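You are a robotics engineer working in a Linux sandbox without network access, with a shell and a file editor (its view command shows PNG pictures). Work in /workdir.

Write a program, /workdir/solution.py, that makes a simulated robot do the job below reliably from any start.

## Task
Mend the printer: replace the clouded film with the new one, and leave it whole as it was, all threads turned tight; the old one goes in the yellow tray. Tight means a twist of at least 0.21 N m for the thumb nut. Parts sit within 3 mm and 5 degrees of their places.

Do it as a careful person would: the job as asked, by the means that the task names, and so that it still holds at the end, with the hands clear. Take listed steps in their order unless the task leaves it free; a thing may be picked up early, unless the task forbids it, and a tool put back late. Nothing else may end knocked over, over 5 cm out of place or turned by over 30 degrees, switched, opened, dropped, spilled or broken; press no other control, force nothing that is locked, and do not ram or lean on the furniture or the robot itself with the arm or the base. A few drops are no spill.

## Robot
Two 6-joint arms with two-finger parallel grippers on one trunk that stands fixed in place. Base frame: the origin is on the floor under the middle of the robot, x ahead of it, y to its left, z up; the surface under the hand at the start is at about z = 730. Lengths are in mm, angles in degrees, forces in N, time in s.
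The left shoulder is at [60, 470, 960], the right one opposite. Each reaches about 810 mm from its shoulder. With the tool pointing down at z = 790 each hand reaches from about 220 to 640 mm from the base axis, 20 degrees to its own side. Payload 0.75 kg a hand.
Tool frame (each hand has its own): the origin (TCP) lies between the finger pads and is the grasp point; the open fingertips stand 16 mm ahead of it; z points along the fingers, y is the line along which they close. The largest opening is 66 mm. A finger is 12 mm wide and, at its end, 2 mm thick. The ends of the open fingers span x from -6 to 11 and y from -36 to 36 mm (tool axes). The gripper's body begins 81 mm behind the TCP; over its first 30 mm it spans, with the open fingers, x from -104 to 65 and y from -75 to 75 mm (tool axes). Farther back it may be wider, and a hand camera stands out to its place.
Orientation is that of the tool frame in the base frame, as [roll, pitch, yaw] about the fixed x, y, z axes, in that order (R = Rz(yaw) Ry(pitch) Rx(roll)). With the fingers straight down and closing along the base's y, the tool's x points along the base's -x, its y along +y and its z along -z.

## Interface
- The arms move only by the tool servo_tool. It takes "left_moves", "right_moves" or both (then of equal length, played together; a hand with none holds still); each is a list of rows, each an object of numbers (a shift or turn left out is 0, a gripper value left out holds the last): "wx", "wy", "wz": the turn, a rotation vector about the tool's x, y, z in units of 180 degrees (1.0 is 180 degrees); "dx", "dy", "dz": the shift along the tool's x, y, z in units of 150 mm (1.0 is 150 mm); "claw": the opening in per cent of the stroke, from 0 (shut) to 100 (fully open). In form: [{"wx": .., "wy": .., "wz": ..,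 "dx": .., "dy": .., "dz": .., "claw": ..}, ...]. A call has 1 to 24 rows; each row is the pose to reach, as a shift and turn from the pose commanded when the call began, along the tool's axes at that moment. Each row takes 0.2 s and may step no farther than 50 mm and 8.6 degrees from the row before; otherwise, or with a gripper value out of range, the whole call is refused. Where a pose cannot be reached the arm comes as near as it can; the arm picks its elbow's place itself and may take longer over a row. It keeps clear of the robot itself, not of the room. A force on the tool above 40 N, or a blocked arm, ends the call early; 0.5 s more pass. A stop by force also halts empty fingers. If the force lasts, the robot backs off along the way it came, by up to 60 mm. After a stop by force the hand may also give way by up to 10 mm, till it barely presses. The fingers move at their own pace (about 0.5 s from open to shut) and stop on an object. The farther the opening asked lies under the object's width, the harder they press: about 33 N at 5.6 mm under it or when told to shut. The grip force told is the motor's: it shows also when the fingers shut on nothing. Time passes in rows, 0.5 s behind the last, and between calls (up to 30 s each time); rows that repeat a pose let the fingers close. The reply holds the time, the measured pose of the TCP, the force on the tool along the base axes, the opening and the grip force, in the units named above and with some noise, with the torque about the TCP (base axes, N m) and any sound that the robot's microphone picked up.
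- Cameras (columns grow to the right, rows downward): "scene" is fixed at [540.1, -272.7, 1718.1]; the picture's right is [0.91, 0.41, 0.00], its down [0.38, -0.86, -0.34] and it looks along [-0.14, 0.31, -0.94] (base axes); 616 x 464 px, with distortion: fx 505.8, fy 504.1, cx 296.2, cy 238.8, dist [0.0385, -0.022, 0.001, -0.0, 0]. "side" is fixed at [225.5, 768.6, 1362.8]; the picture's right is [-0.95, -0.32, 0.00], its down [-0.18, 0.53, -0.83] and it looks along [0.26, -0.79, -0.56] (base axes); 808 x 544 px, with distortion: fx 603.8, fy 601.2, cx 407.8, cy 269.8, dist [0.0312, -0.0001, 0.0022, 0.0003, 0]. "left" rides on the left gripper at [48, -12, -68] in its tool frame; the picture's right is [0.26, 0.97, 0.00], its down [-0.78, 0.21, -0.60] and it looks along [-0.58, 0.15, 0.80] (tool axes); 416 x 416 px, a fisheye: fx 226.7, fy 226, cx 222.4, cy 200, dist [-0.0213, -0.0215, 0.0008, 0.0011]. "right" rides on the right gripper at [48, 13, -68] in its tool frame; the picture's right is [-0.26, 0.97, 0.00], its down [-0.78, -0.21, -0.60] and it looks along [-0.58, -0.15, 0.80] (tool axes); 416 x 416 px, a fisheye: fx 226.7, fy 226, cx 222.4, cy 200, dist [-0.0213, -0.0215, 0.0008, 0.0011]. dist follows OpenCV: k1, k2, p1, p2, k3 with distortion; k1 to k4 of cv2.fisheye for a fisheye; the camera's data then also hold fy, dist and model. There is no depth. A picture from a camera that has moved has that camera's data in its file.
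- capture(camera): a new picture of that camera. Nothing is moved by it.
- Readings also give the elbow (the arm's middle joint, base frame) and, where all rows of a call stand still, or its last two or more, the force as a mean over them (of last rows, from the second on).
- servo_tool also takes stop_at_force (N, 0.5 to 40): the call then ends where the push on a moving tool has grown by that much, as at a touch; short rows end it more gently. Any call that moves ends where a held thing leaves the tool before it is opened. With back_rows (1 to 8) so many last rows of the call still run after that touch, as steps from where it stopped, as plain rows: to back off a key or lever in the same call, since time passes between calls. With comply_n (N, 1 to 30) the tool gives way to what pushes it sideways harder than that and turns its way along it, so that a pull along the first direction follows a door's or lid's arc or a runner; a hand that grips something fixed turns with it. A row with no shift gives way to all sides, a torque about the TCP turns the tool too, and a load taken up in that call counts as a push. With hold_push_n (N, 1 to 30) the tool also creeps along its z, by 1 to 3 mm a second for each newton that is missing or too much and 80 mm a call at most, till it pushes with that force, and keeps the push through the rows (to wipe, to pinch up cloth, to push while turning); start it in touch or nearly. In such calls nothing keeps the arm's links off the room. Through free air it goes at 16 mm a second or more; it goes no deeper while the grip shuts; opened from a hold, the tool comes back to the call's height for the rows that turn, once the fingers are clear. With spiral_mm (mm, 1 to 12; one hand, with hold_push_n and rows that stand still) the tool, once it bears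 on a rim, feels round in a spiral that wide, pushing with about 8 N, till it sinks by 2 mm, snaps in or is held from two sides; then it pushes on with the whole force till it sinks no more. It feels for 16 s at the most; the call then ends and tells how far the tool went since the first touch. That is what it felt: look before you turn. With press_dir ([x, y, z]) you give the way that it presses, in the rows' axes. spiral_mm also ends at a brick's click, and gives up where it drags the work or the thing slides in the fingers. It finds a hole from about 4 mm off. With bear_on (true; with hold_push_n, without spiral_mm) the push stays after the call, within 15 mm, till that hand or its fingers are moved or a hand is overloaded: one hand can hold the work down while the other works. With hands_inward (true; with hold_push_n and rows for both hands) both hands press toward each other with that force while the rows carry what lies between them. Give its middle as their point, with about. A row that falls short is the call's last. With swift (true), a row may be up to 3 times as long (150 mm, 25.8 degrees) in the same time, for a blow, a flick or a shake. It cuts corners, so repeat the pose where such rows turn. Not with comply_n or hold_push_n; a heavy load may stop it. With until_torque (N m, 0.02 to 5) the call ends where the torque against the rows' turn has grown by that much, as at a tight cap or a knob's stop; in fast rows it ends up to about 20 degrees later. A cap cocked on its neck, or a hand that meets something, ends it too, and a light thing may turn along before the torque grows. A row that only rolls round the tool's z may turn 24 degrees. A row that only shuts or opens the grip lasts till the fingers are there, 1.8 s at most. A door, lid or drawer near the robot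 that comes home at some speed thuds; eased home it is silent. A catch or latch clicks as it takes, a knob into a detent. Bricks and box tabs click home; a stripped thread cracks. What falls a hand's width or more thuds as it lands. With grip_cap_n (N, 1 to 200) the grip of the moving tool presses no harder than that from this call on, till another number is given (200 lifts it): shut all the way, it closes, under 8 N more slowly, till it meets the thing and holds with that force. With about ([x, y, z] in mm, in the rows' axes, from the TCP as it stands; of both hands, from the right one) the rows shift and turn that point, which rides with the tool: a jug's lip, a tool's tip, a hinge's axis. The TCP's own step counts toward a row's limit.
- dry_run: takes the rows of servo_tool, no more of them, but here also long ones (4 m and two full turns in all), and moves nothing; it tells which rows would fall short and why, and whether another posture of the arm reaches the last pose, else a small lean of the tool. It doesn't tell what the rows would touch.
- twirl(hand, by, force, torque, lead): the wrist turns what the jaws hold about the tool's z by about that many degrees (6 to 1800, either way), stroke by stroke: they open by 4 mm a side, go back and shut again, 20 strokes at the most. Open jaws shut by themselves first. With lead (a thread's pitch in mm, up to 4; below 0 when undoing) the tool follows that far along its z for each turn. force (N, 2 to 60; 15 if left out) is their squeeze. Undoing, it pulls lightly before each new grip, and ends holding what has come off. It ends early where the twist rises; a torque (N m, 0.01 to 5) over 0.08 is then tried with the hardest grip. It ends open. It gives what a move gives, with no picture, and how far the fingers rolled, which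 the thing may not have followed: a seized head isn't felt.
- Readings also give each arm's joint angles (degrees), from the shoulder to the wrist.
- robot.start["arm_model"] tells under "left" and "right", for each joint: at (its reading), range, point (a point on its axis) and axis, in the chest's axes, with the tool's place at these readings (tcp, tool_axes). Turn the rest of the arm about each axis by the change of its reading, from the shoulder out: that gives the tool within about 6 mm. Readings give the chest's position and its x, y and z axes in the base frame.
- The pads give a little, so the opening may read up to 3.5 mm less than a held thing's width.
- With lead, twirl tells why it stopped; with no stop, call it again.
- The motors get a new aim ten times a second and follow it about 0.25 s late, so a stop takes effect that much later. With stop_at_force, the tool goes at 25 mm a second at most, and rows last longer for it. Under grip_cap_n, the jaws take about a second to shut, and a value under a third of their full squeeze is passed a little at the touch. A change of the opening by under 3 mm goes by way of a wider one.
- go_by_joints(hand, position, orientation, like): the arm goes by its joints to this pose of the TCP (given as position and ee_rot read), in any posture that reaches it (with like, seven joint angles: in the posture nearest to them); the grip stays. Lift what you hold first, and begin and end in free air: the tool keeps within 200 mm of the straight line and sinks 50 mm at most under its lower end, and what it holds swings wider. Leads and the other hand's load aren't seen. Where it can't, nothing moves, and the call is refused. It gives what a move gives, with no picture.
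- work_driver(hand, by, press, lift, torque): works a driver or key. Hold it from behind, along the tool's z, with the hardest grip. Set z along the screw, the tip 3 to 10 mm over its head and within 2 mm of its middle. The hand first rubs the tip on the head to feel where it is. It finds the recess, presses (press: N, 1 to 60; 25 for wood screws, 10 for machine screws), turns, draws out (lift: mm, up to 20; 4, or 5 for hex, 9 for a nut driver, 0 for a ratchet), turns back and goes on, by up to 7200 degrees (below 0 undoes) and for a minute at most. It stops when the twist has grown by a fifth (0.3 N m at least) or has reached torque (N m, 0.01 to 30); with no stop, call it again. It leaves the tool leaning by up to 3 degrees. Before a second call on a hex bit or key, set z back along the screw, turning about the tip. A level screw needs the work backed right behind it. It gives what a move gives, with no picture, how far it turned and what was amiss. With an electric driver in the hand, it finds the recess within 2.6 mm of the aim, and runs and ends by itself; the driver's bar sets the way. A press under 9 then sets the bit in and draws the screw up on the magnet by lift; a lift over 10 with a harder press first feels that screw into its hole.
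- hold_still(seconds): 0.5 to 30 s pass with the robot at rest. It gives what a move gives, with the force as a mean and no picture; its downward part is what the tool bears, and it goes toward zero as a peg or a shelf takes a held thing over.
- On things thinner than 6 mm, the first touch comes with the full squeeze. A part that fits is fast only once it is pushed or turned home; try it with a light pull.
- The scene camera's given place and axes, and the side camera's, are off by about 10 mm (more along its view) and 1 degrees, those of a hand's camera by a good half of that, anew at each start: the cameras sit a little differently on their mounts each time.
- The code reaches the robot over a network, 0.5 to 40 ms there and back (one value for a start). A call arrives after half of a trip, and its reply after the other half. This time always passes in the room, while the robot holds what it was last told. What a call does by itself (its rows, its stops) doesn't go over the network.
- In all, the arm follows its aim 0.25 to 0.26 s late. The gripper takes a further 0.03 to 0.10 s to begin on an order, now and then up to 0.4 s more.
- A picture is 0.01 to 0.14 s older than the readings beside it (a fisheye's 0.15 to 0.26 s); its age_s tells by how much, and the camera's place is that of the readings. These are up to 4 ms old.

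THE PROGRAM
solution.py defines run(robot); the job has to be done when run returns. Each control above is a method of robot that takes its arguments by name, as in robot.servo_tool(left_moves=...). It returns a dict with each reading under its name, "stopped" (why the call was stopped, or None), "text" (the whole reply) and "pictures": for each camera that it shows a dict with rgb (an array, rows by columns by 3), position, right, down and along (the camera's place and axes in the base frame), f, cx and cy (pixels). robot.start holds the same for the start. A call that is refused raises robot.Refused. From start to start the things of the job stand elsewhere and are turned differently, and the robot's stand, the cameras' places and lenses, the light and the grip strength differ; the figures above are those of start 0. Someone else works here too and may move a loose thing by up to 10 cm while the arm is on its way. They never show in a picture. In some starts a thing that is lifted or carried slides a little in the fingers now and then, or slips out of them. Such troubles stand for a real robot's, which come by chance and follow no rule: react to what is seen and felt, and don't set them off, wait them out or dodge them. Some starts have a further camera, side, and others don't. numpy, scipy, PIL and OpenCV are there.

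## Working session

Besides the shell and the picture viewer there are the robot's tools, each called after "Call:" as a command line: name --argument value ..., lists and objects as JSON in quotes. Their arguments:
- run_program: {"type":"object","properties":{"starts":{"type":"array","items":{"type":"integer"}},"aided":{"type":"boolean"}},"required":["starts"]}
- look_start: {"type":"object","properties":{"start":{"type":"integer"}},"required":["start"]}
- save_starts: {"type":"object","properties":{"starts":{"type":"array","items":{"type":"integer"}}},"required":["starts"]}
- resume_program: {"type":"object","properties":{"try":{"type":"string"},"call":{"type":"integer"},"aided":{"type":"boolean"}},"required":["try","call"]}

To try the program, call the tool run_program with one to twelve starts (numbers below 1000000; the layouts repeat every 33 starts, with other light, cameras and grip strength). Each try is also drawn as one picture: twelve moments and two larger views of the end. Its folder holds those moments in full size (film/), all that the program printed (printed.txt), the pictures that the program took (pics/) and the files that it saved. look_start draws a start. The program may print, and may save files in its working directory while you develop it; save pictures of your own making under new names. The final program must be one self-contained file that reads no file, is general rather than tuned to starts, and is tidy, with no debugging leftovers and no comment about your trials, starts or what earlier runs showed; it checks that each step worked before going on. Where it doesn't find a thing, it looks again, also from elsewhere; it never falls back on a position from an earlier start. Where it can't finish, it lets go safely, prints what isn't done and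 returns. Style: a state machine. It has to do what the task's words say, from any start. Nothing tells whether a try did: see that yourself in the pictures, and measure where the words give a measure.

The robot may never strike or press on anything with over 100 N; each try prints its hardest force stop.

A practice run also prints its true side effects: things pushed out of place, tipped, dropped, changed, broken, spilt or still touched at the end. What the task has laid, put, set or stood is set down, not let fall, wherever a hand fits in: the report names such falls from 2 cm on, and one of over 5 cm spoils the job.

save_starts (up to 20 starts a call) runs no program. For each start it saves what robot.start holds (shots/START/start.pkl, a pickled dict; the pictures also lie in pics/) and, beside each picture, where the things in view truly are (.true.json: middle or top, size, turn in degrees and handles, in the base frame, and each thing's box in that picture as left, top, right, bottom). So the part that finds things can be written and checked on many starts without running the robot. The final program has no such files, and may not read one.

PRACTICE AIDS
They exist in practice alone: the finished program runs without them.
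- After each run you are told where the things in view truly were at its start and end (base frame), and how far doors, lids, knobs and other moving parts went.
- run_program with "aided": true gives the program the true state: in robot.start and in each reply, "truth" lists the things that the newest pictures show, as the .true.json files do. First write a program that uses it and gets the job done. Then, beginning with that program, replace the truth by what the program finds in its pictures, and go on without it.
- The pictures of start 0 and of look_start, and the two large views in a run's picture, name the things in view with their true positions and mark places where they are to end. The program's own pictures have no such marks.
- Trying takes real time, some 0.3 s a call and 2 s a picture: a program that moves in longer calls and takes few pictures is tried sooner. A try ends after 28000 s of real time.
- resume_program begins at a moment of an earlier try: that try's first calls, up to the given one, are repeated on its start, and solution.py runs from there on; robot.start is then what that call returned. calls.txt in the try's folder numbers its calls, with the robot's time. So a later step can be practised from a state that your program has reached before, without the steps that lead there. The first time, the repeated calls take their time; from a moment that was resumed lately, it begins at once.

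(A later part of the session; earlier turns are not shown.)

```bash
cd /workdir && cat build.sh && wc -l src/*.py && cat src/10_geom.py src/20_shapes.py
```

```text
#!/bin/bash
# build.sh [resume-file]
cd /workdir; cat src/*.py > solution.py
if [ -n "$1" ]; then echo "RESUME = '$1'" >> solution.py; fi
python3 -m pyflakes solution.py 2>/dev/null | head; python3 -c "exec(open('/workdir/solution.py').read())"; date
  137 src/10_geom.py
  116 src/20_shapes.py
  292 src/30_vision.py
  198 src/40_arm.py
   29 src/45_grips.py
  209 src/50_world.py
  139 src/60_plan.py
  353 src/70_job.py
   33 src/90_dbg.py
 1506 total
from collections import namedtuple
from functools import lru_cache

import cv2
import numpy as np
from scipy.spatial.transform import Rotation
import pickle, time, sys  #DBG
np.set_printoptions(precision=2, suppress=True, linewidth=250)  #DBG
LOG = {'calls': 0, 'n': 0, 't': 0}  #DBG
def trace(*a): print('[%d %.0fs]' % (LOG['calls'], LOG['t']), *a, file=LOG.get('f') or sys.stdout, flush=True)  #DBG

# ---------------------------------------------------------------------------
# Poses (4 x 4 matrices, mm and degrees)
# ---------------------------------------------------------------------------


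def pose(rotation, position):
    T = np.eye(4)
    T[:3, :3], T[:3, 3] = rotation, position
    return T


def inv(T):
    return pose(T[:3, :3].T, -T[:3, :3].T @ T[:3, 3])


def apply(T, points):
    return np.asarray(points, float) @ T[:3, :3].T + T[:3, 3]


def twist(x):
    """The pose for a shift x[:3] and a rotation vector x[3:]."""
    return pose(cv2.Rodrigues(np.radians(np.array(x[3:], float)))[0], x[:3])


def untwist(T):
    return np.r_[T[:3, 3], Rotation.from_matrix(T[:3, :3]).as_rotvec(degrees=True)]


def shift(x=0.0, y=0.0, z=0.0):
    return pose(np.eye(3), (x, y, z))


def turn_x(angle):
    return twist([0, 0, 0, angle, 0, 0])


def turn_y(angle):
    return twist([0, 0, 0, 0, angle, 0])


def turn_z(angle):
    return twist([0, 0, 0, 0, 0, angle])


def wrap(angle):
    return (angle + 180) % 360 - 180


def norm(v):
    return np.linalg.norm(v, axis=-1)


def lean_of(T):
    """The level rotation vector that tips the vertical into T's z axis."""
    z = T[:3, 2]
    side = np.hypot(z[0], z[1])
    return np.array([-z[1], z[0], 0]) * np.degrees(np.arctan2(side, z[2])) / max(side, 1e-9)


def leaned(lean):
    return twist(np.r_[0, 0, 0, lean])


def tilt_of(T):
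    return np.degrees(np.arccos(np.clip(T[2, 2], -1, 1)))


def yaw_of(T):
    return np.degrees(np.arctan2(T[1, 0] - T[0, 1], T[0, 0] + T[1, 1]))


def levelled(T, z=None):
    return shift(T[0, 3], T[1, 3], T[2, 3] if z is None else z) @ turn_z(yaw_of(T))


def slopes(function, size, step=0.01):
    """The Jacobian at zero of a function of a vector."""
    at_zero = function(np.zeros(size))
    return np.array([function(d) - at_zero for d in np.eye(size) * step]).T / step


def block(xs, ys, zs):
    return np.array([(x, y, z) for x in xs for y in ys for z in zs], float)


DOWN = turn_y(180)

# ---------------------------------------------------------------------------
# Arm kinematics
# ---------------------------------------------------------------------------

UPPER_ARM, UPPER_BEND, FOREARM, HAND = 305.85, 11.23, 300.0, 199.7
JOINT_LOW = np.array([-170, -100, 24, -150, 12, -171])
JOINT_HIGH = np.array([170, 66, 172, 150, 122, 171])


def joint_margin(q):
    return min((q - JOINT_LOW).min(), (JOINT_HIGH - q).min())


class Chain:
    """Waist, shoulder, elbow and a three-joint wrist."""

    def __init__(self, shoulder, sense):
        self.shoulder, self.sense = np.array(shoulder, float), sense

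    def forward(self, q):
        s = self.sense
        return (shift(*self.shoulder) @ turn_z(s * q[0]) @ turn_y(q[1] + UPPER_BEND) @ shift(z=UPPER_ARM)
                @ turn_y(q[2] - UPPER_BEND) @ shift(z=FOREARM)
                @ turn_z(s * q[3]) @ turn_y(q[4]) @ turn_z(s * q[5]) @ shift(z=HAND))

    def inverse(self, T):
        x, y, z = T[:3, 3] - HAND * T[:3, 2] - self.shoulder
        cosine = (x * x + y * y + z * z - UPPER_ARM ** 2 - FOREARM ** 2) / (2 * UPPER_ARM * FOREARM)
        elbow = np.arccos(np.clip(cosine, -1, 1))
        upper = (np.arctan2(np.hypot(x, y), z)
                 - np.arctan2(FOREARM * np.sin(elbow), UPPER_ARM + FOREARM * np.cos(elbow)))
        waist, upper, elbow = np.degrees([np.arctan2(y, x), upper, elbow])
        R = (turn_z(waist) @ turn_y(upper + elbow))[:3, :3].T @ T[:3, :3]
        a, b, c = np.degrees([np.arctan2(R[1, 2], R[0, 2]), np.arccos(np.clip(R[2, 2], -1, 1)),
                              np.arctan2(R[2, 1], -R[2, 0])])
        s = self.sense
        return np.array([s * waist, upper - UPPER_BEND, elbow + UPPER_BEND, s * a, b, s * c])


# ---------------------------------------------------------------------------
# Shapes of the things. The printer's frame has its origin on the deck midway
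# between the studs, x toward the tower and y along the studs; each part has
# its origin in the middle of its underside and the same axes when mounted.
# ---------------------------------------------------------------------------

OTHER, RED, BLUE, BLACK, CREAM, STEEL, WHITE, GREEN, YELLOW, UNSURE = range(10)


class Shape:
    """A body made of upright prisms: (outline, bottom, top, material)."""

    def __init__(self, *prisms):
        self.prisms = prisms
        normals, offsets, first, edges = [], [], [], []
        for outline, bottom, top, _ in prisms:
            along = np.roll(outline, -1, 0) - outline
            outward = np.c_[along[:, 1], -along[:, 0]] / norm(along)[:, None]
            first.append(len(normals))
            normals += [(a, b, 0) for a, b in outward] + [(0, 0, 1), (0, 0, -1)]
            offsets += list((outward * outline).sum(1)) + [top, -bottom]
            low, high = (np.c_[outline, np.full(len(outline), z)] for z in (bottom, top))
            edges += [np.stack(ends, 1) for ends in
                      ((low, np.roll(low, -1, 0)), (high, np.roll(high, -1, 0)), (low, high))]
        self.normals, self.offsets, self.first = np.array(normals, float), np.array(offsets, float), first
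        self.edges = np.concatenate(edges)
        self.materials = np.array([p[3] for p in prisms])
        self.hulls = [np.concatenate([np.c_[p[0], np.full(len(p[0]), z)] for z in p[1:3]]) for p in prisms]
        self.points = dotted(self.edges, 12)
        self.low, self.high = self.points.min(0), self.points.max(0)

    def hulls_of(self, material):
        return [hull for hull, m in zip(self.hulls, self.materials) if m == material]

    def cast(self, T, rays):
        """Distance and material that camera rays meet, with the body at T in the camera's frame."""
        rate = rays @ T[:3, :3] @ self.normals.T
        rate[np.abs(rate) < 1e-9] = 1e-9
        t = (self.offsets - self.normals @ inv(T)[:3, 3]) / rate
        enter = np.maximum.reduceat(np.where(rate < 0, t, -np.inf), self.first, 1)
        leave = np.minimum.reduceat(np.where(rate > 0, t, np.inf), self.first, 1)
        enter[(enter > leave) | (enter < 0)] = np.inf
        return enter.min(1), np.where(np.isfinite(enter.min(1)), self.materials[enter.argmin(1)], OTHER)

    def distance(self, T, points, most=30.0):
        """A lower bound of the points' distance from the body at T (negative inside), up to most."""
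        points = apply(inv(T), points)
        points = points[((points > self.low - most) & (points < self.high + most)).all(1)]
        if not len(points):
            return most
        return np.maximum.reduceat(points @ self.normals.T - self.offsets, self.first, 1).min()


def dotted(edges, gap):
    """Points along edges, at most gap apart."""
    points = np.concatenate([np.linspace(a, b, int(norm(b - a) / gap) + 2) for a, b in edges])
    return np.unique(points.round(1), axis=0)


def box(x0, x1, y0, y1, bottom, top, material):
    return np.array([(x0, y0), (x1, y0), (x1, y1), (x0, y1)], float), bottom, top, material


def disc(x, y, radius, bottom, top, material, sides=12):
    a = np.arange(sides) * 2 * np.pi / sides
    return np.c_[x + radius * np.cos(a), y + radius * np.sin(a)], bottom, top, material


def ring(x_out, y_out, x_in, y_in, *rest):
    return [box(-x_out, -x_in, -y_out, y_out, *rest), box(x_in, x_out, -y_out, y_out, *rest),
            box(-x_in, x_in, y_in, y_out, *rest), box(-x_in, x_in, -y_out, -y_in, *rest)]


DECK, STUD_Y, STUD_TOP, FILM_TOP, FRAME_TOP, NUT_HEIGHT = 60.0, 86.0, 42.0, 6.0, 32.0, 20.0
CARRIER = [*ring(48, 98, 38, 64, 0, 6, BLUE), box(-68, -48, -16.7, 16.7, 0, 20, BLUE)]
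NEW_FILM = Shape(*CARRIER)
OLD_FILM = Shape(*CARRIER, box(-38, 38, -64, 64, 0, 1.8, CREAM))
FRAME = Shape(*ring(46.8, 73.9, 38.7, 64.4, 0, 26, BLACK),
              box(-13.9, 13.9, 73.9, 98, 0, 26, BLACK), box(-13.9, 13.9, -98, -73.9, 0, 26, BLACK))
NUT = Shape(disc(0, 0, 14, 5, 20, RED), disc(0, 0, 9, 0, 5, UNSURE), disc(0, 0, 3.1, 19, 20.02, BLACK))
TRAY = Shape(*ring(80, 120, 74, 114, 0, 25, YELLOW), box(-74, 74, -114, 114, 0, 4, YELLOW))
PRINTER = Shape(box(-70.5, 114.3, -104, 104, -3, 0, STEEL), box(-72, 116.7, -106, 106, -58, -3, WHITE),
                box(92.5, 111.2, -21.6, 21.6, 0, 155, BLACK),
                box(76, 94, -18, 18, 118, 148, UNSURE), box(86, 94, -6, 6, 0, 155, UNSURE),
                *[disc(0, y, 3.2, 0, STUD_TOP, UNSURE, 6) for y in (-STUD_Y, STUD_Y)])
# Space to keep out of: the robot's platform (base frame) and whatever stands behind the printer.
PLATFORM = Shape(box(-200, 178, -800, 800, 600, 836, UNSURE))
BACKDROP = Shape(box(150, 600, -70, 800, -60, 210, UNSURE), box(300, 600, -800, -70, -60, 210, UNSURE))

# One finger in the tool's frame, with y counted from its pad: cross-sections
# (z, x from, x to, y from, y to) and three straight edges of its outline.
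FINGER = np.array([(16, -0.5, 8.5, 0, 2.5), (-25, -15.5, 16, 4, 22.5), (-36, -19, 20, 5, 23),
                   (-40.5, -21, 24, 5.5, 40.5), (-54.5, -25, 22.5, 7, 33), (-80, -20, 14, 8.5, 33)])
FINGER_EDGES = np.array([[(2.47, -0.15, 16.69), (-3.02, 0.16, 14.11)],
                         [(-4.18, 0.76, 8.14), (-24.36, 6.48, -48.52)],
                         [(9.40, 4.24, 11.46), (15.72, 17.61, -19.11)]])


# The rest of the hand: the fingers' rail, the camera, the housing opposite to it and the wrist.
HAND_BLOCKS = [block((-30, 35), (-75, 75), (-125, -79)), block((30, 68), (-28, 28), (-100, -58)),
               block((-102, -30), (-21, 21), (-135, -96)), block((-112, -100), (-21, 21), (-135, -108)),
               block((-32, 32), (-36, 36), (-230, -125))]


def finger_hulls(width):
    corners = np.array([[(x, y + width / 2, s[0]) for x in s[1:3] for y in s[3:]] for s in FINGER])
    return [corners[i:i + 2].reshape(-1, 3) * (1, side, 1) for side in (-1, 1) for i in range(len(FINGER) - 1)]


@lru_cache
def hand_points(width):
    """Points on the edges of the hand, for keeping it clear of things."""
    pairs = [(i, i | bit) for i in range(8) for bit in (1, 2, 4) if not i & bit]
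    return dotted([(h[i], h[j]) for h in finger_hulls(width) + HAND_BLOCKS for i, j in pairs], 12)
```

```bash
cd /workdir && cat src/30_vision.py
```

```text
# ---------------------------------------------------------------------------
# Pictures
# ---------------------------------------------------------------------------

MAT_COLOUR = np.array([80, 135, 108])
TELLING = (RED, BLUE, BLACK, CREAM, YELLOW)
CELL = 3.0
GRID = np.stack(np.meshgrid(np.arange(150, 780, CELL), np.arange(-660, 660, CELL), indexing="ij"), -1)

# CONTRAST[a, b] weighs red, green and blue so that material a comes out above b.
CONTRAST = np.zeros((10, 10, 3), np.float32)
for _a, _others, _weights in [
        (RED, [OTHER, BLUE, BLACK, CREAM, STEEL, WHITE, GREEN, YELLOW], (1, -1, 0)),
        (BLUE, [OTHER, BLACK, CREAM, STEEL, WHITE, GREEN, YELLOW], (-0.4, -0.6, 1)),
        (BLACK, [OTHER, CREAM, STEEL, WHITE, GREEN, YELLOW], (-1 / 3, -1 / 3, -1 / 3)),
        (YELLOW, [OTHER, STEEL, WHITE, GREEN], (1, 0, -1)),
        (GREEN, [STEEL, WHITE], (-1, 1, 0))]:
    CONTRAST[_a, _others], CONTRAST[_others, _a] = _weights, np.negative(_weights)


def sample(image, pixels):
    p = pixels.astype(np.float32)
    return cv2.remap(image, p[..., 0], p[..., 1], cv2.INTER_LINEAR)


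class View:
    """One picture: its lens, its colours sorted into materials, and the camera's pose."""

    def __init__(self, picture):
        self.focal = np.array([picture["f"], picture.get("fy", picture["f"])])
        self.centre = np.array([picture["cx"], picture["cy"]])
        self.dist = np.array(picture.get("dist", np.zeros(5)))
        self.fisheye = picture.get("model") == "fisheye"
        axes = np.array([picture[k] for k in ("right", "down", "along")]).T
        self.pose = pose(Rotation.from_matrix(axes).as_matrix(), picture["position"])
        self.image = self.balanced(picture["rgb"])
        self.labels = self.labelled(self.image)
        rows, columns = self.labels.shape
        self.pixels = np.stack(np.meshgrid(np.arange(columns), np.arange(rows)), -1)
        self.hide([])

    @staticmethod
    def balanced(rgb):
        """The picture with brightness and colour cast set by the green mat."""
        image = cv2.GaussianBlur(np.asarray(rgb, np.float32), (0, 0), 0.7)
        r, g, b = cv2.split(image)
        mat = (g - r > 0.2 * g + 4) & (g > b + 4)
        if mat.sum() > 500:
            image *= (MAT_COLOUR / np.percentile(image[mat], 70, axis=0)).astype(np.float32)
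        return image

    @staticmethod
    def labelled(image):
        r, g, b = cv2.split(image)
        light = (r + g + b) / 3
        labels = np.full(light.shape, OTHER, np.uint8)
        labels[light < 58] = BLACK
        labels[(g - r > 0.22 * g + 3) & (g > b)] = GREEN
        labels[(np.minimum(r, g) - b > 0.13 * g) & (light > 120) & (r < 1.12 * g)] = CREAM
        labels[(np.minimum(r, g) - b > 0.45 * g + 4) & (r < 1.3 * g)] = YELLOW
        labels[b - np.maximum(r, g) > 0.2 * b + 5] = BLUE
        labels[r - np.maximum(g, b) > 0.45 * r + 6] = RED
        return labels

    def covered(self, hulls):
        """The pixels that convex bodies (base frame) cover."""
        mask = np.zeros(self.labels.shape, np.uint8)
        mix = np.linspace(0, 1, 6)[:, None, None, None]
        for hull in hulls:
            corners = apply(inv(self.pose), hull)
            points = (corners[:, None] * mix + corners[None] * (1 - mix)).reshape(-1, 3)
            points = points[points[:, 2] > (0.05 if self.fisheye else 0.6) * norm(points)]
            if len(points):
                cv2.fillConvexPoly(mask, cv2.convexHull(np.round(self.project(points)).astype(np.int32)), 1)
        return mask > 0

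    def hide(self, hulls):
        """Rule out convex bodies; self.free is each pixel's distance to what is ruled out."""
        seen = np.zeros(self.labels.shape, np.uint8)
        seen[2:-2, 2:-2] = 1
        if self.fisheye:
            seen[norm(self.pixels - self.centre) > 1.025 * self.focal[0]] = 0
        seen[self.covered(hulls)] = 0
        self.free = cv2.distanceTransform(seen, cv2.DIST_L2, 3)

    def from_above(self, height, hidden=False):
        """The materials that the picture shows on a level plane, cell by cell of the grid."""
        pixels = self.project(apply(inv(self.pose), np.dstack([GRID, np.full(GRID.shape[:2], height)])))
        return self.at(np.where((self.free == 0) | hidden, UNSURE, self.labels), pixels)

    def stretch(self, radius):
        k, s = self.dist, radius * radius
        return 1 + s * (k[0] + s * (k[1] + (s * (k[2] + s * k[3]) if self.fisheye else 0)))

    def project(self, points):
        side = np.hypot(points[..., 0], points[..., 1]) + 1e-9
        radius = np.arctan2(side, points[..., 2])
        radius = np.minimum(radius, 1.6) if self.fisheye else np.tan(np.minimum(radius, 1.0))
        return points[..., :2] * (radius * self.stretch(radius) / side)[..., None] * self.focal + self.centre

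    def rays(self, pixels):
        xy = (pixels - self.centre) / self.focal
        radius = side = norm(xy) + 1e-9
        for _ in range(8):
            radius = np.minimum(side / self.stretch(radius), 1.6)
        angle = radius if self.fisheye else np.arctan(radius)
        return np.concatenate([xy * (np.sin(angle) / side)[..., None], np.cos(angle)[..., None]], -1)

    def at(self, image, pixels):
        p = np.clip(np.round(pixels).astype(int), 0, np.array(image.shape[1::-1]) - 1)
        return image[p[..., 1], p[..., 0]]

    def across(self, points, directions):
        """Pixels of points on edges, and the unit normals of those edges in the picture."""
        pixels = self.project(points)
        along = self.project(points + directions * 1e-4) - pixels
        along /= norm(along)[:, None] + 1e-12
        return pixels, np.c_[along[:, 1], -along[:, 0]]

    def find_edges(self, pixels, normals, weights, reach):
        """Where the weighted colour drops, within reach along each normal; and whether it does."""
        t = np.arange(-reach - 3, reach + 3.1, 0.5)
        line = pixels[:, None] + normals[:, None] * t[:, None]
        colour = sample(self.image, line)
        value, light = (colour * weights[:, None]).sum(2), colour.mean(2)
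        drop = (value[:, :-4] - value[:, 4:]) * (sample(self.free, line)[:, 2:-2] > 2)
        share = drop / (np.maximum(light[:, :-4], light[:, 4:]) + 15)
        t = t[2:-2]
        peak = (drop[:, 4:-4] >= drop[:, 3:-5]) & (drop[:, 4:-4] > drop[:, 5:-3])
        score = peak * share[:, 4:-4] * np.exp(-0.5 * (t[4:-4] / reach) ** 2)
        row, best = np.arange(len(pixels)), score.argmax(1) + 4
        near = best[:, None] + np.arange(-4, 5)
        mass = np.maximum(drop[row[:, None], near] - 0.5 * drop[row, best][:, None], 1e-6)
        found = pixels + normals * ((mass * t[near]).sum(1) / mass.sum(1))[:, None]
        return found, (score.max(1) > 0) & (share[row, best] > 0.08)


def cast(bodies, rays):
    depth, material = np.full(len(rays), np.inf), np.zeros(len(rays), int)
    for shape, T in bodies:
        d, m = shape.cast(T, rays)
        material, depth = np.where(d < depth, m, material), np.minimum(d, depth)
    return depth, material


def visible_edges(view, shape, T, bodies, gap=4):
    """Points of a shape's edges where the picture should change from one material to another."""
    ends = apply(T, shape.edges)
    length = norm(ends[:, 1] - ends[:, 0]) * view.focal[0] / np.maximum(norm(ends.mean(1)), 40)
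    count = np.round(length / gap + 0.3).astype(int)
    edge = np.repeat(np.arange(len(count)), count)
    part = (np.arange(len(edge)) - np.repeat(np.cumsum(count) - count, count) + 0.5) / count[edge]
    direction = ends[edge, 1] - ends[edge, 0]
    points = ends[edge, 0] + direction * part[:, None]
    pixels, normals = view.across(points, direction)
    keep = (points[:, 2] > 5) & (view.at(view.free, pixels) > 4)
    points, pixels, normals = points[keep], pixels[keep], normals[keep]
    if not len(points):
        return points, pixels, normals, np.zeros((0, 3))
    beside = pixels[:, None] + normals[:, None] * np.array([-2.5, -0.15, 0.15, 2.5])[:, None]
    depth, material = (a.reshape(-1, 4) for a in cast(bodies, view.rays(beside).reshape(-1, 3)))
    weights = CONTRAST[material[:, 1], material[:, 2]]
    keep = ((np.abs(depth[:, 1:3].min(1) - norm(points)) < 1 + 0.004 * norm(points)) & weights.any(1)
            & (material[:, 0] == material[:, 1]) & (material[:, 2] == material[:, 3]))
    return points[keep], pixels[keep], normals[keep], weights[keep]


def solve_pose(view, T, points, found, normals, scale, guess, belief):
    """Move T so that its points lie on the found edges; belief is the information on the guess."""
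    for _ in range(4):
        seen = apply(T, points)
        pixels = view.project(seen)
        miss = ((pixels - found) * normals).sum(1)
        rate = np.stack([((view.project(seen + 0.01 * axis) - pixels) * normals).sum(1) * 100
                         for axis in T[:3, :3].T], 1)
        J = np.c_[rate, np.radians(np.cross(points, rate))]
        weight = 1 / (1 + (miss / scale) ** 2) ** 2 / max(scale, 1.0) ** 2
        information = J.T @ (J * weight[:, None])
        pull = J.T @ (weight * miss) + belief @ untwist(inv(guess) @ T)
        T = T @ twist(-np.linalg.solve(information + belief, pull))
    return T, miss, information


def spread(sigmas, frame=np.eye(4)):
    """The information on a body's pose that may shift and turn by sigmas in a frame fixed to it."""
    J = slopes(lambda d: untwist(inv(frame) @ twist(d) @ frame), 6) / np.array(sigmas)[:, None]
    return J.T @ J


class Fit:
    """The pose (base frame) at which a group of shapes best matches the picture's edges."""

    def __init__(self, view, group, guess, belief, others, reach=6, start=None):
        camera = inv(view.pose)
        others = [(shape, camera @ T) for shape, T in others]
        T = camera @ (guess if start is None else start)
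        self.pose, self.quality, self.count, self.expected = guess, 0.0, 0, 0
        for reach in [r for r in (20, 14, 9, 6, 4, 3, 2, 2) if r <= reach]:
            bodies = [(shape, T @ place) for shape, place in group]
            lists = [visible_edges(view, *body, bodies + others) for body in bodies]
            points, pixels, normals, weights = (np.concatenate(a) for a in zip(*lists))
            if len(points) < 8:
                return
            found, ok = view.find_edges(pixels, normals, weights, reach)
            T, miss, self.information = solve_pose(view, T, apply(inv(T), points[ok]), found[ok], normals[ok],
                                                   reach / 2, camera @ guess, belief)
        self.pose, self.count, self.expected = view.pose @ T, int((np.abs(miss) < 1.2).sum()), len(points)
        self.quality = self.count / self.expected


def agreement(view, bodies, others, material):
    """Of the pixels where bodies should show a material, the share that does."""
    camera = inv(view.pose)
    pixels = view.pixels[view.covered([apply(T, h) for shape, T in bodies for h in shape.hulls]) & (view.free > 0)]
    pixels = pixels[::1 + len(pixels) // 1500]
    if not len(pixels):
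        return 0.0
    own, other = (cast([(shape, camera @ T) for shape, T in group], view.rays(pixels)) for group in (bodies, others))
    pixels = pixels[(own[1] == material) & (own[0] < other[0] + 3)]
    return (view.at(view.labels, pixels) == material).sum() / (len(pixels) + 5)


def propose(view, group, floor, period, hidden=False, count=3):
    """Level poses on a floor at which a group of shapes covers its own colours, the best first."""
    half, far = 42, 1e5
    line = np.arange(-half, half + 1) * CELL
    material = cast([(shape, shift(z=-far) @ T) for shape, T in group], block(line, line, [-far]) / far)[1]
    materials = set(material) & set(TELLING)
    yaws = np.arange(0.0, period, 6 if period > 30 else 30)
    scores = np.zeros((len(yaws), *GRID.shape[:2]), np.float32)
    for m in materials:
        inside = np.float32(material == m).reshape(len(line), -1)
        around = cv2.dilate(inside, np.ones((7, 7))) - inside
        kernel = (inside / inside.sum() - around / around.sum()) / len(materials)
        height = np.median([apply(T, hull)[:, 2].mean() for shape, T in group for hull in shape.hulls_of(m)])
        seen = view.from_above(floor + height, hidden)
        seen = np.float32((seen == m) + 0.15 * (seen == UNSURE))
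        for score, yaw in zip(scores, yaws):
            turned = cv2.warpAffine(kernel, cv2.getRotationMatrix2D((half, half), yaw, 1), kernel.shape)
            score += cv2.filter2D(seen, -1, turned, borderType=cv2.BORDER_CONSTANT)
    for _ in range(count):
        k, i, j = np.unravel_index(scores.argmax(), scores.shape)
        if scores[k, i, j] < 0.2:
            return
        LOG['score'] = scores[k, i, j]  #DBG
        yield shift(*GRID[i, j], floor) @ turn_z(yaws[k])
        apart = np.abs((yaws - yaws[k] + period / 2) % period - period / 2)
        scores[apart < 45, max(i - 8, 0):i + 9, max(j - 8, 0):j + 9] = 0


def aim_roughly(view, bodies, span=9):
    """The turn about the camera (base frame) that best lays the bodies over their colours."""
    rays = view.rays(view.pixels[::4, ::4].reshape(-1, 2))
    material = cast([(shape, inv(view.pose) @ T) for shape, T in bodies], rays)[1]
    keep = np.flatnonzero(np.isin(material, TELLING))
    keep = keep[::1 + len(keep) // 1000]
    rays, material = rays[keep], material[keep]
    weight = 1 / np.sqrt(np.bincount(material, minlength=1)[material])

    def score(turn):
        pixels = view.project(apply(turn, rays))
        return weight @ np.where(view.at(view.free, pixels) > 0, view.at(view.labels, pixels) == material, 0.4)

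    angles = np.arange(-span, span + 1)
    best = max((leaned([a, b, c]) for a in angles for b in angles for c in (-8, -4, 0, 4, 8)), key=score)
    return view.pose @ best @ inv(view.pose)


def fit_mount(shots, nominal):
    """The camera's pose on the tool, from pictures (view, opening) of the fingers; and the fit's quality."""
    best = nominal, 0.0
    for ahead in (0, 12, -12):
        T = inv(nominal @ shift(z=ahead))
        for reach in (24, 24, 14, 8, 4, 3):
            lists = []
            for view, width in shots:
                for side in (-1, 1):
                    for (a, b), count, way in zip(FINGER_EDGES, (6, 30, 20), (-side, -side, side)):
                        points = (np.linspace(a, b, count) + (0, width / 2, 0)) * (1, side, 1)
                        pixels, normals = view.across(apply(T, points), T[:3, :3] @ ((b - a) * (1, side, 1)) * way)
                        dark = np.tile(CONTRAST[OTHER, BLACK], (count, 1))
                        lists.append((points, *view.find_edges(pixels, -normals, dark, reach), normals))
            points, found, ok, normals = (np.concatenate(a) for a in zip(*lists))
            T, miss, _ = solve_pose(view, T, points[ok], found[ok], normals[ok], reach / 2,
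                                    inv(nominal), spread((8, 8, 8, 0.8, 0.8, 0.8)))
        best = max(best, (inv(T), (np.abs(miss) < 0.8).sum() / len(ok)), key=lambda b: b[1])
        if best[1] > 0.9:
            break
    return best
```

```bash
cd /workdir && cat src/40_arm.py src/45_grips.py
```

```text
# ---------------------------------------------------------------------------
# Moving an arm
# ---------------------------------------------------------------------------

FULL_OPEN = 66.0
# For each joint, in degrees: how far its command must lie below or above its reading before friction
# lets it move, how much that scatters, and the least step that is worth asking for.
FRICTION_BAND = np.array([[-0.16, -1.55, -0.38, -0.18, -0.26, -0.20],
                          [0.13, 0.55, 0.38, 0.18, 0.18, 0.20]])
STICKINESS = np.array([0.07, 0.16, 0.22, 0.08, 0.09, 0.1])
LEAST_STEP = np.array([0.04, 0.1, 0.05, 0.03, 0.03, 0.05])


class Trouble(Exception):
    """A step did not work."""


def eased(count):
    """Shares of a way, for about so many rows, starting and ending slowly."""
    count = int(np.ceil(max(count, 0.1)))
    paces = np.r_[1.0] if count == 1 else np.r_[0.5, np.ones(count - 1), 0.5, 0.15]
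    return np.cumsum(paces) / paces.sum()


class Arm:
    """One arm. Poses are true ones: the readings corrected by what the hand's camera has shown."""

    def __init__(self, link, name):
        self.link, self.name = link, name
        model = link.reading["arm_model"][name]
        self.chain = Chain(np.add(link.reading["chest position"], model["point"][1]), np.sign(model["axis"][0][2]))
        self.side = 1 if name == "left" else -1
        self.error = np.zeros(6)
        self.mount = None
        self.read()
        self.band = FRICTION_BAND.copy()
        self.doubt = np.array([np.eye(2) * s ** 2 + 0.1 for s in STICKINESS])
        self.command = self.q + self.band.mean(0)

    def get(self, key):
        return self.link.reading[f"{self.name}_{key}"]

    def read(self):
        """Join the joint readings with the finer reading of the tool's position."""
        q = np.delete(np.array(self.get("joint angles"), float), 2)
        J = slopes(lambda d: self.chain.forward(q + d)[:3, 3], 6)
        miss = self.get("position") - self.chain.forward(q)[:3, 3]
        self.q = q + J.T @ np.linalg.solve(J @ J.T + 6 * np.eye(3), miss)
        self.width = self.get("gripper_width")

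    @property
    def pose(self):
        return self.pose_at(self.q)

    def pose_at(self, q):
        return self.chain.forward(q + self.error)

    def joints_for(self, T):
        return wrap(self.chain.inverse(T) - self.error)

    def send(self, commands, width):
        """Play joint commands as rows of servo_tool, after setting the opening if one is given."""
        steps, swift = [self.command] * (width is not None), False
        for last, q in zip([self.command] + commands, commands):
            x = untwist(inv(self.chain.forward(last)) @ self.chain.forward(q))
            size = max(norm(x[:3]) / 48, norm(x[3:]) / 8.3)
            swift = swift or size > 1
            steps += list(np.linspace(last, q, int(size / 3) + 2)[1:])
        for i in range(0, len(steps), 24):
            origin, rows = inv(self.chain.forward(self.command)), []
            for self.command in steps[i:i + 24]:
                x = untwist(origin @ self.chain.forward(self.command)) / (150, 150, 150, 180, 180, 180)
                rows.append(dict(zip(("dx", "dy", "dz", "wx", "wy", "wz"), x.round(7).tolist())))
            if width is not None and i == 0:
                rows[0]["claw"] = float(np.clip(100 * width / FULL_OPEN, 0, 100))
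            stopped = self.link.call("servo_tool", swift=bool(swift), **{self.name + "_moves": rows})["stopped"]
            if stopped:
                self.command = self.q.copy()
                self.doubt += 0.1
                raise Trouble(stopped)

    def drive(self, path, rest=0, free=True, width=None):
        """Go through joint angles, leading each joint by its friction; in free air, learn that lead."""
        commands, first, last, way = [], self.q, self.q, np.zeros(6)
        for q in path:
            if joint_margin(q) < -3:
                trace('beyond reach', q, self.chain.forward(q)[:3, 3])  #DBG
                raise Trouble(f"a pose lies beyond the {self.name} arm's reach")
            moves = (np.abs(q - last) > LEAST_STEP) | ((q - last) * way > 0)
            way, last = np.where(moves, np.sign(q - last), way), np.where(moves, q, last)
            commands.append(last + self.band.mean(0) + way * (self.band[1] - self.band[0]) / 2)
        self.send(commands + commands[-1:] * rest, width)
        self.doubt += 0.02 ** 2 * np.eye(2) + (0.02 + min(0.004 * norm(last - first), 0.15)) ** 2
        LOG.setdefault('moves', []).append((LOG['calls'], self.name, free, first, last, self.q, way, self.band.copy(), len(path), rest))  #DBG
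        if free:
            self.learn_friction(way, last - self.q)

    def learn_friction(self, way, short):
        """A Kalman step on the edges of each joint's band; a shift of both is the command's drift."""
        for j in np.flatnonzero(way):
            edge, P = int(way[j] > 0), self.doubt[j]
            gain = P[edge] / (P[edge, edge] + STICKINESS[j] ** 2)
            self.band[:, j] += gain * np.clip(short[j], -1, 1)
            self.doubt[j] = P - np.outer(gain, P[edge])
        drift = self.band.mean(0) - FRICTION_BAND.mean(0)
        self.band, self.command = self.band - drift, self.command - drift

    def through(self, corners, pace, turn):
        """Rows of joint angles along straight lines between corners, at so many mm and degrees a row."""
        steps = [untwist(inv(self.pose_at(a)) @ self.pose_at(a + (b - a) / 10)) * 10 for a, b in zip(corners, corners[1:])]
        rows = np.cumsum([0] + [max(norm(x[:3]) / pace, norm(x[3:]) / turn, 1e-6) for x in steps])
        return np.array([np.interp(eased(rows[-1]) * rows[-1], rows, angles) for angles in np.transpose(corners)]).T

    def move(self, T, pace=15.0, **options):
        """Go straight to a pose close by, at so many mm a row."""
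        start = self.pose
        x = untwist(inv(start) @ T)
        shares = eased(max(norm(x[:3]) / pace, norm(x[3:]) / 6))
        self.drive([self.joints_for(start @ twist(x * f)) for f in shares], **options)

    def rise(self, height, **options):
        self.move(shift(z=height) @ self.pose, **options)

    def settle(self, T, side=0.6, height=1.5, roll=None, point=(0, 0, 0)):
        """Creep up on a pose in free air; the wrist, which sticks least, makes the last small steps."""
        def miss(q):
            A = self.pose_at(q)
            return np.r_[apply(A, point) - apply(T, point), untwist(A @ inv(T))[3:]] / allowed

        allowed = np.array([side, side, height, 0.8, 0.8, roll or 0.7 * side])
        for _ in range(5):
            left = miss(self.q)
            if np.abs(left).max() < 1:
                break
            J = slopes(lambda d: miss(self.q + np.r_[0, 0, 0, d]), 3)
            change = -np.linalg.lstsq(J, left, rcond=None)[0]
            if np.abs(left + J @ change).max() < 0.9:
                self.drive([self.q + np.r_[0, 0, 0, change]])
            else:
                self.move(T)
        trace('   settled', _, miss(self.q) * allowed)  #DBG

    def set_opening(self, width, rest=0):
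        self.send([self.command] * rest, width)

    def relax(self):
        """Stop pressing on whatever the hand touches."""
        self.drive([self.q], free=False)

    def hulls(self):
        """Convex bodies (base frame) that cover the hand and the arm."""
        joint = block(*[(-45, 45)] * 3)
        bones = [apply(self.pose, (0, 0, -HAND)), self.get("elbow"), self.chain.shoulder]
        return ([apply(self.pose, h) for h in finger_hulls(self.width) + HAND_BLOCKS]
                + [np.r_[joint + a, joint + b] for a, b in zip(bones, bones[1:])])


class Link:
    """The robot, its latest readings and its two arms."""

    def __init__(self, robot):
        self.robot, self.reading = robot, dict(robot.start)
        self.arms = [Arm(self, "left"), Arm(self, "right")]
        self.fixed_cameras = {name: None for name in robot.start["pictures"] if name not in ("left", "right")}

    def call(self, control, **arguments):
        try:
            reply = getattr(self.robot, control)(**arguments)
        except self.robot.Refused as refusal:
            raise Trouble(f"{control} was refused: {refusal}") from None
        LOG['calls'] += 1; LOG['t'] = reply.get('time', LOG['t'])  #DBG
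        if reply.get('truth'): LOG['truth'] = reply['truth']  #DBG
        extra = [l for l in reply['text'].split('\n') if not l.startswith(('left_', 'right_', 'time', 'chest', 'taken')) and 'joints allow' not in l]  #DBG
        if extra: trace('  reply', control, extra)  #DBG
        if "time" in reply:
            self.reading.update(reply)
            for arm in self.arms:
                arm.read()
        return reply

    def capture(self, camera, mounted=True):
        """A view with the robot itself ruled out."""
        picture = self.call("capture", camera=camera)["pictures"][camera]
        view = View(picture)
        view.n = LOG['calls']; view.picture = picture; view.camera = camera  #DBG
        if self.fixed_cameras.get(camera) is not None:
            view.pose = self.fixed_cameras[camera]
        hulls = []
        for arm in self.arms:
            if arm.name != camera:
                hulls += arm.hulls()
            elif mounted:
                view.pose = arm.pose @ arm.mount
                hulls += [apply(arm.pose, h) for h in finger_hulls(arm.width)]
        view.hide(hulls)
        return view


# ---------------------------------------------------------------------------
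# Grips
# ---------------------------------------------------------------------------

PAD = np.array([3.0, 0.0, 13.5])


class Grip:
    """A pinch across a width at (x, y) of a thing, with the fingertips down to a height, leaning about the pads."""

    def __init__(self, x, y, height, yaw, lean, width, cost=0.0, pad=PAD[0]):
        tip = 2.5 * np.cos(np.radians(lean)) + 4.5 * abs(np.sin(np.radians(lean)))
        self.tool = shift(x, y, height + tip) @ turn_z(yaw) @ turn_y(-lean) @ DOWN @ shift(-pad, 0, -PAD[2])
        self.yaw, self.lean, self.width = yaw, lean, width
        self.cost = cost + (lean / 15) ** 2


def nut_grip(yaw, lean, firm=False):
    """On the wrist's axis, a nut is turned by one joint alone; in the middle of the pads, it is held more firmly."""
    return Grip(0, 0, 7.5, yaw, lean, 27, pad=2.5 if lean or firm else 0.0)


LEANS = (0, 10, -10, 20, -20, 30, -30, 40, -40, 50)
NUT_GRIPS = [nut_grip(yaw, lean) for yaw in range(15, 360, 30) for lean in LEANS]
FRAME_GRIPS = [Grip(x, 0, 17, yaw, lean, 8) for x in (-42.8, 42.8) for yaw in (-90, 90) for lean in LEANS]
FILM_GRIPS = [Grip(-58, 0, 9, yaw, lean, width, cost) for lean in LEANS
              for yaw, width, cost in ((-90, 20, 0), (90, 20, 0), (0, 33.4, 5), (180, 33.4, 5))]
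```

```bash
cd /workdir && cat src/50_world.py
```

```text
# ---------------------------------------------------------------------------
# Where things are
# ---------------------------------------------------------------------------

TABLE = 730.0


class Printer:
    """A Kalman filter on the printer's place (x, y, z, yaw) and on each joint's offset and play."""
    OFFSET = np.array([1.3, 0.8, 0.8, 3.5, 1.5, 4.5])
    PLAY = np.array([0.12, 0.08, 0.08, 0.2, 0.2, 0.15])

    def __init__(self, arms, T):
        self.arms = arms
        self.x = np.r_[T[:3, 3], yaw_of(T), np.zeros(24)]
        self.P = np.diag(np.square(np.r_[30, 30, 4, 6, np.tile(np.r_[self.OFFSET, self.PLAY], 2)]))

    @property
    def pose(self):
        return shift(*self.x[:3]) @ turn_z(self.x[3])

    def error(self, arm, x):
        return x[4:].reshape(2, 2, 6)[self.arms.index(arm)].sum(0)

    def may_have_slid(self, distance):
        self.P[[0, 1, 3], [0, 1, 3]] += np.square([distance, distance, 0.3 * distance])

    def may_have_played(self, arm):
        play = 10 + 12 * self.arms.index(arm) + np.arange(6)
        keep = np.ones(len(self.x))
        keep[play] = 0.5
        self.x *= keep
        self.P *= np.outer(keep, keep)
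        self.P[play, play] += 0.75 * self.PLAY ** 2
        arm.error = self.error(arm, self.x)

    def observe(self, arm, view, group, others, start=None):
        """Match the printer to a hand camera's picture, and learn from it if it matches."""
        def seen(x):
            return inv(arm.chain.forward(arm.q + self.error(arm, x)) @ arm.mount) @ shift(*x[:3]) @ turn_z(x[3])

        expected = inv(seen(self.x))
        H = slopes(lambda d: untwist(expected @ seen(self.x + d)), len(self.x))
        belief = np.linalg.inv(4 * H @ self.P @ H.T + np.diag([1, 1, 1, 0.1, 0.1, 0.1]))
        fit = Fit(view, group, self.pose, belief, others, 6 if start is None else 14, start)
        miss = untwist(inv(self.pose) @ fit.pose)
        trace('  look', arm.name, 'q %.2f' % fit.quality, fit.count, miss)  #DBG
        if fit.quality > 0.55 and fit.count > 30:
            noise = np.linalg.inv(fit.information / 8 + 1e-4 * np.eye(6)) + np.diag([0.02] * 3 + [0.002] * 3)
            if miss @ np.linalg.solve(H @ self.P @ H.T + noise, miss) > 16:
                trace('  printer slid?')  #DBG
                self.may_have_slid(3)
            gain = self.P @ H.T @ np.linalg.inv(H @ self.P @ H.T + noise)
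            self.x += gain @ miss
            self.P -= gain @ H @ self.P
            self.P = (self.P + self.P.T) / 2
            for each in self.arms:
                each.error = self.error(each, self.x)
            view.pose = arm.pose @ arm.mount
            return True
        return False


class Thing:
    """A loose part. Its pose is kept relative to its parent: the printer, an arm, or None for the room."""

    def __init__(self, name, shape, period, seat=None, grips=()):
        self.name, self.shape, self.period, self.seat, self.grips = name, shape, period, seat, grips
        self.colour = shape.materials[0]
        self.parent = self.local = None

    @property
    def pose(self):
        return self.local if self.parent is None else self.parent.pose @ self.local

    def put(self, T, parent=None):
        self.parent, self.local = parent, T if parent is None else inv(parent.pose) @ T


class World:
    """What the cameras have shown of the printer, its parts, the tray and the free mat."""

    def __init__(self, link):
        self.link, self.printer = link, None
        self.nuts = [Thing(f"{name} thumb nut", NUT, 30, shift(0, y, FRAME_TOP), NUT_GRIPS)
                     for name, y in (("left", STUD_Y), ("right", -STUD_Y))]
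        self.frame = Thing("frame", FRAME, 180, shift(z=FILM_TOP), FRAME_GRIPS)
        self.old_film = Thing("clouded film", OLD_FILM, 360, shift(), FILM_GRIPS)
        self.new_film = Thing("new film", NEW_FILM, 360, shift(), FILM_GRIPS)
        self.tray = Thing("tray", TRAY, 180)
        self.things = [*self.nuts, self.frame, self.old_film, self.new_film, self.tray]
        self.mat = np.zeros(GRID.shape[:2], bool)

    @property
    def table(self):
        return self.printer.pose[2, 3] - DECK

    def bodies(self, *without):
        known = [(t.shape, t.pose) for t in self.things if t.local is not None and t not in without]
        return known + [(PRINTER, self.printer.pose)] * (self.printer not in without)

    def held_by(self, arm):
        return next((t for t in self.things if t.parent is arm), None)

    def find_printer(self, view):
        """Look for the whole printer, as it stands at the start."""
        parts = [*self.nuts, self.frame, self.old_film]
        group = [(t.shape, t.seat) for t in parts]
        whole = group + [(PRINTER, shift())]
        fits = [Fit(view, whole, T @ turn_z(yaw), spread((20, 20, 10, 2, 2, 10)), [], 14 if view.fisheye else 4)
                for T in propose(view, group, TABLE + DECK, 180, count=2) for yaw in (0, 180)]
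        trace('  find printer', view.camera, [(round(f.quality, 2), f.count, f.pose[:3, 3], round(yaw_of(f.pose))) for f in fits])  #DBG
        fits = [f for f in fits if f.quality > 0.5]
        if fits:
            self.printer = Printer(self.link.arms, levelled(max(fits, key=lambda f: f.count).pose, TABLE + DECK))
            for part in parts:
                part.parent, part.local = self.printer, part.seat
        return bool(fits)

    def printer_group(self):
        """The printer with the parts that sit on it, and all the other bodies."""
        parts = [t for t in self.things if t.parent is self.printer and t.local is t.seat]
        return [(PRINTER, shift())] + [(t.shape, t.seat) for t in parts], self.bodies(self.printer, *parts)

    def look(self, arm, at_printer=False, first=False):
        """A picture from a hand. Where the printer shows in it, it corrects the hand's and the printer's pose."""
        self.printer.may_have_played(arm)
        self.printer.may_have_slid(0.2)
        view = self.link.capture(arm.name)
        group, others = self.printer_group()
        P = self.printer.pose
        start = aim_roughly(view, [(shape, P @ T) for shape, T in group]) @ P if first else None
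        found = self.printer.observe(arm, view, group, others, start)
        snap(self, view)  #DBG
        if at_printer and not found:
            self.printer.may_have_slid(30)
            starts = [P] + [T @ turn_z(180 * (abs(wrap(yaw_of(T) - yaw_of(P))) > 90))
                            for T in propose(view, group, P[2, 3], 360)]
            if not any(self.printer.observe(arm, view, group, others, T) for T in starts):
                raise Trouble("the printer is not where it was")
        return view

    def measure(self, view, thing, sigmas, starts=(np.eye(4),), frame=np.eye(4)):
        """Match a thing close to where it is thought to be; sigmas and starts are given in a frame fixed to it."""
        guess, belief, best = thing.pose, spread(sigmas, frame), None
        for start in starts:
            fit = Fit(view, [(thing.shape, shift())], guess, belief, self.bodies(thing), 14,
                      guess @ frame @ start @ inv(frame))
            best = fit if best is None or fit.count * fit.quality > best.count * best.quality else best
            if best.quality > 0.85:
                break
        trace('  measure', thing.name, 'q %.2f' % best.quality, best.count, untwist(inv(guess) @ best.pose), versus(self, thing, best.pose))  #DBG
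        if best.quality < 0.6 or best.count < 20 or not self.looks_like(view, thing, best.pose):
            return False
        thing.put(best.pose, thing.parent)
        return True

    def measure_held(self, view, thing):
        """Match a held thing, which may have slid or swung between the pads."""
        starts = [shift(z=z) @ turn_y(angle) for angle in (0, 8, -8, 18, -18, 30, -30) for z in (0, 7)]
        return self.measure(view, thing, (4, 1, 4, 1.5, 6, 1.5), starts, inv(thing.local) @ shift(*PAD))

    def measure_lying(self, view, thing):
        return self.measure(view, thing, (8, 8, 2, 1, 1, 10), (shift(), turn_z(15 if thing.shape is NUT else 4), turn_z(-4)))

    def looks_like(self, view, thing, T):
        others = self.bodies(thing)
        if thing.colour == BLUE and (agreement(view, [(OLD_FILM, T)], others, CREAM) > 0.4) != (thing is self.old_film):
            return False
        return agreement(view, [(thing.shape, T)], others, thing.colour) > 0.45

    def search(self, view, thing):
        """Look for a thing in the whole picture."""
        others, group = self.bodies(thing), [(thing.shape, shift())]
        alike = view.covered([apply(T, hull) for shape, T in others for hull in shape.hulls_of(thing.colour)])
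        poses = list(propose(view, group, self.table, thing.period, alike))
        if view.fisheye or thing.shape is not NUT:
            belief = spread((10, 10, 2, 1, 1, 10) if view.fisheye else (10, 10, 0.2, 0.1, 0.1, 10))
            fits = [Fit(view, group, T, belief, others, 14 if view.fisheye else 4) for T in poses]
            poses = [f.pose for f in sorted(fits, key=lambda f: -f.count * f.quality) if f.quality > 0.6]
        for T in poses:
            if self.looks_like(view, thing, T):
                trace('  search', view.camera, thing.name, T[:3, 3], round(yaw_of(T)), versus(self, thing, T))  #DBG
                thing.put(T)
                return True
        trace('  search', view.camera, thing.name, 'NOT FOUND', len(poses))  #DBG
        return False

    def fixed_views(self):
        """Pictures from the fixed cameras, whose poses are set by the printer; they also renew the free mat."""
        views = []
        for camera, known in self.link.fixed_cameras.items():
            view = self.link.capture(camera)
            if known is None:
                P = self.printer.pose
                group, others = self.printer_group()
                belief = spread((8, 8, 15, 1, 1, 1), inv(P) @ view.pose)
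                fits = [Fit(view, group, P, belief, others, 4, shift(*(T - P)[:3, 3]) @ P)
                        for T in propose(view, group[1:] or group, P[2, 3], 180, count=1)]
                if fits and fits[0].quality > 0.5 and norm((fits[0].pose - P)[:3, 3]) < 80:
                    view.pose = self.link.fixed_cameras[camera] = P @ inv(fits[0].pose) @ view.pose
                trace('  camera', camera, [(f.quality, f.count, untwist(inv(P) @ f.pose)) for f in fits])  #DBG
            snap(self, view)  #DBG
            views.append(view)
        seen = np.array([view.from_above(self.table) for view in views])
        self.mat = (seen == GREEN).any(0) | self.mat & (seen == UNSURE).any(0)
        return views
```

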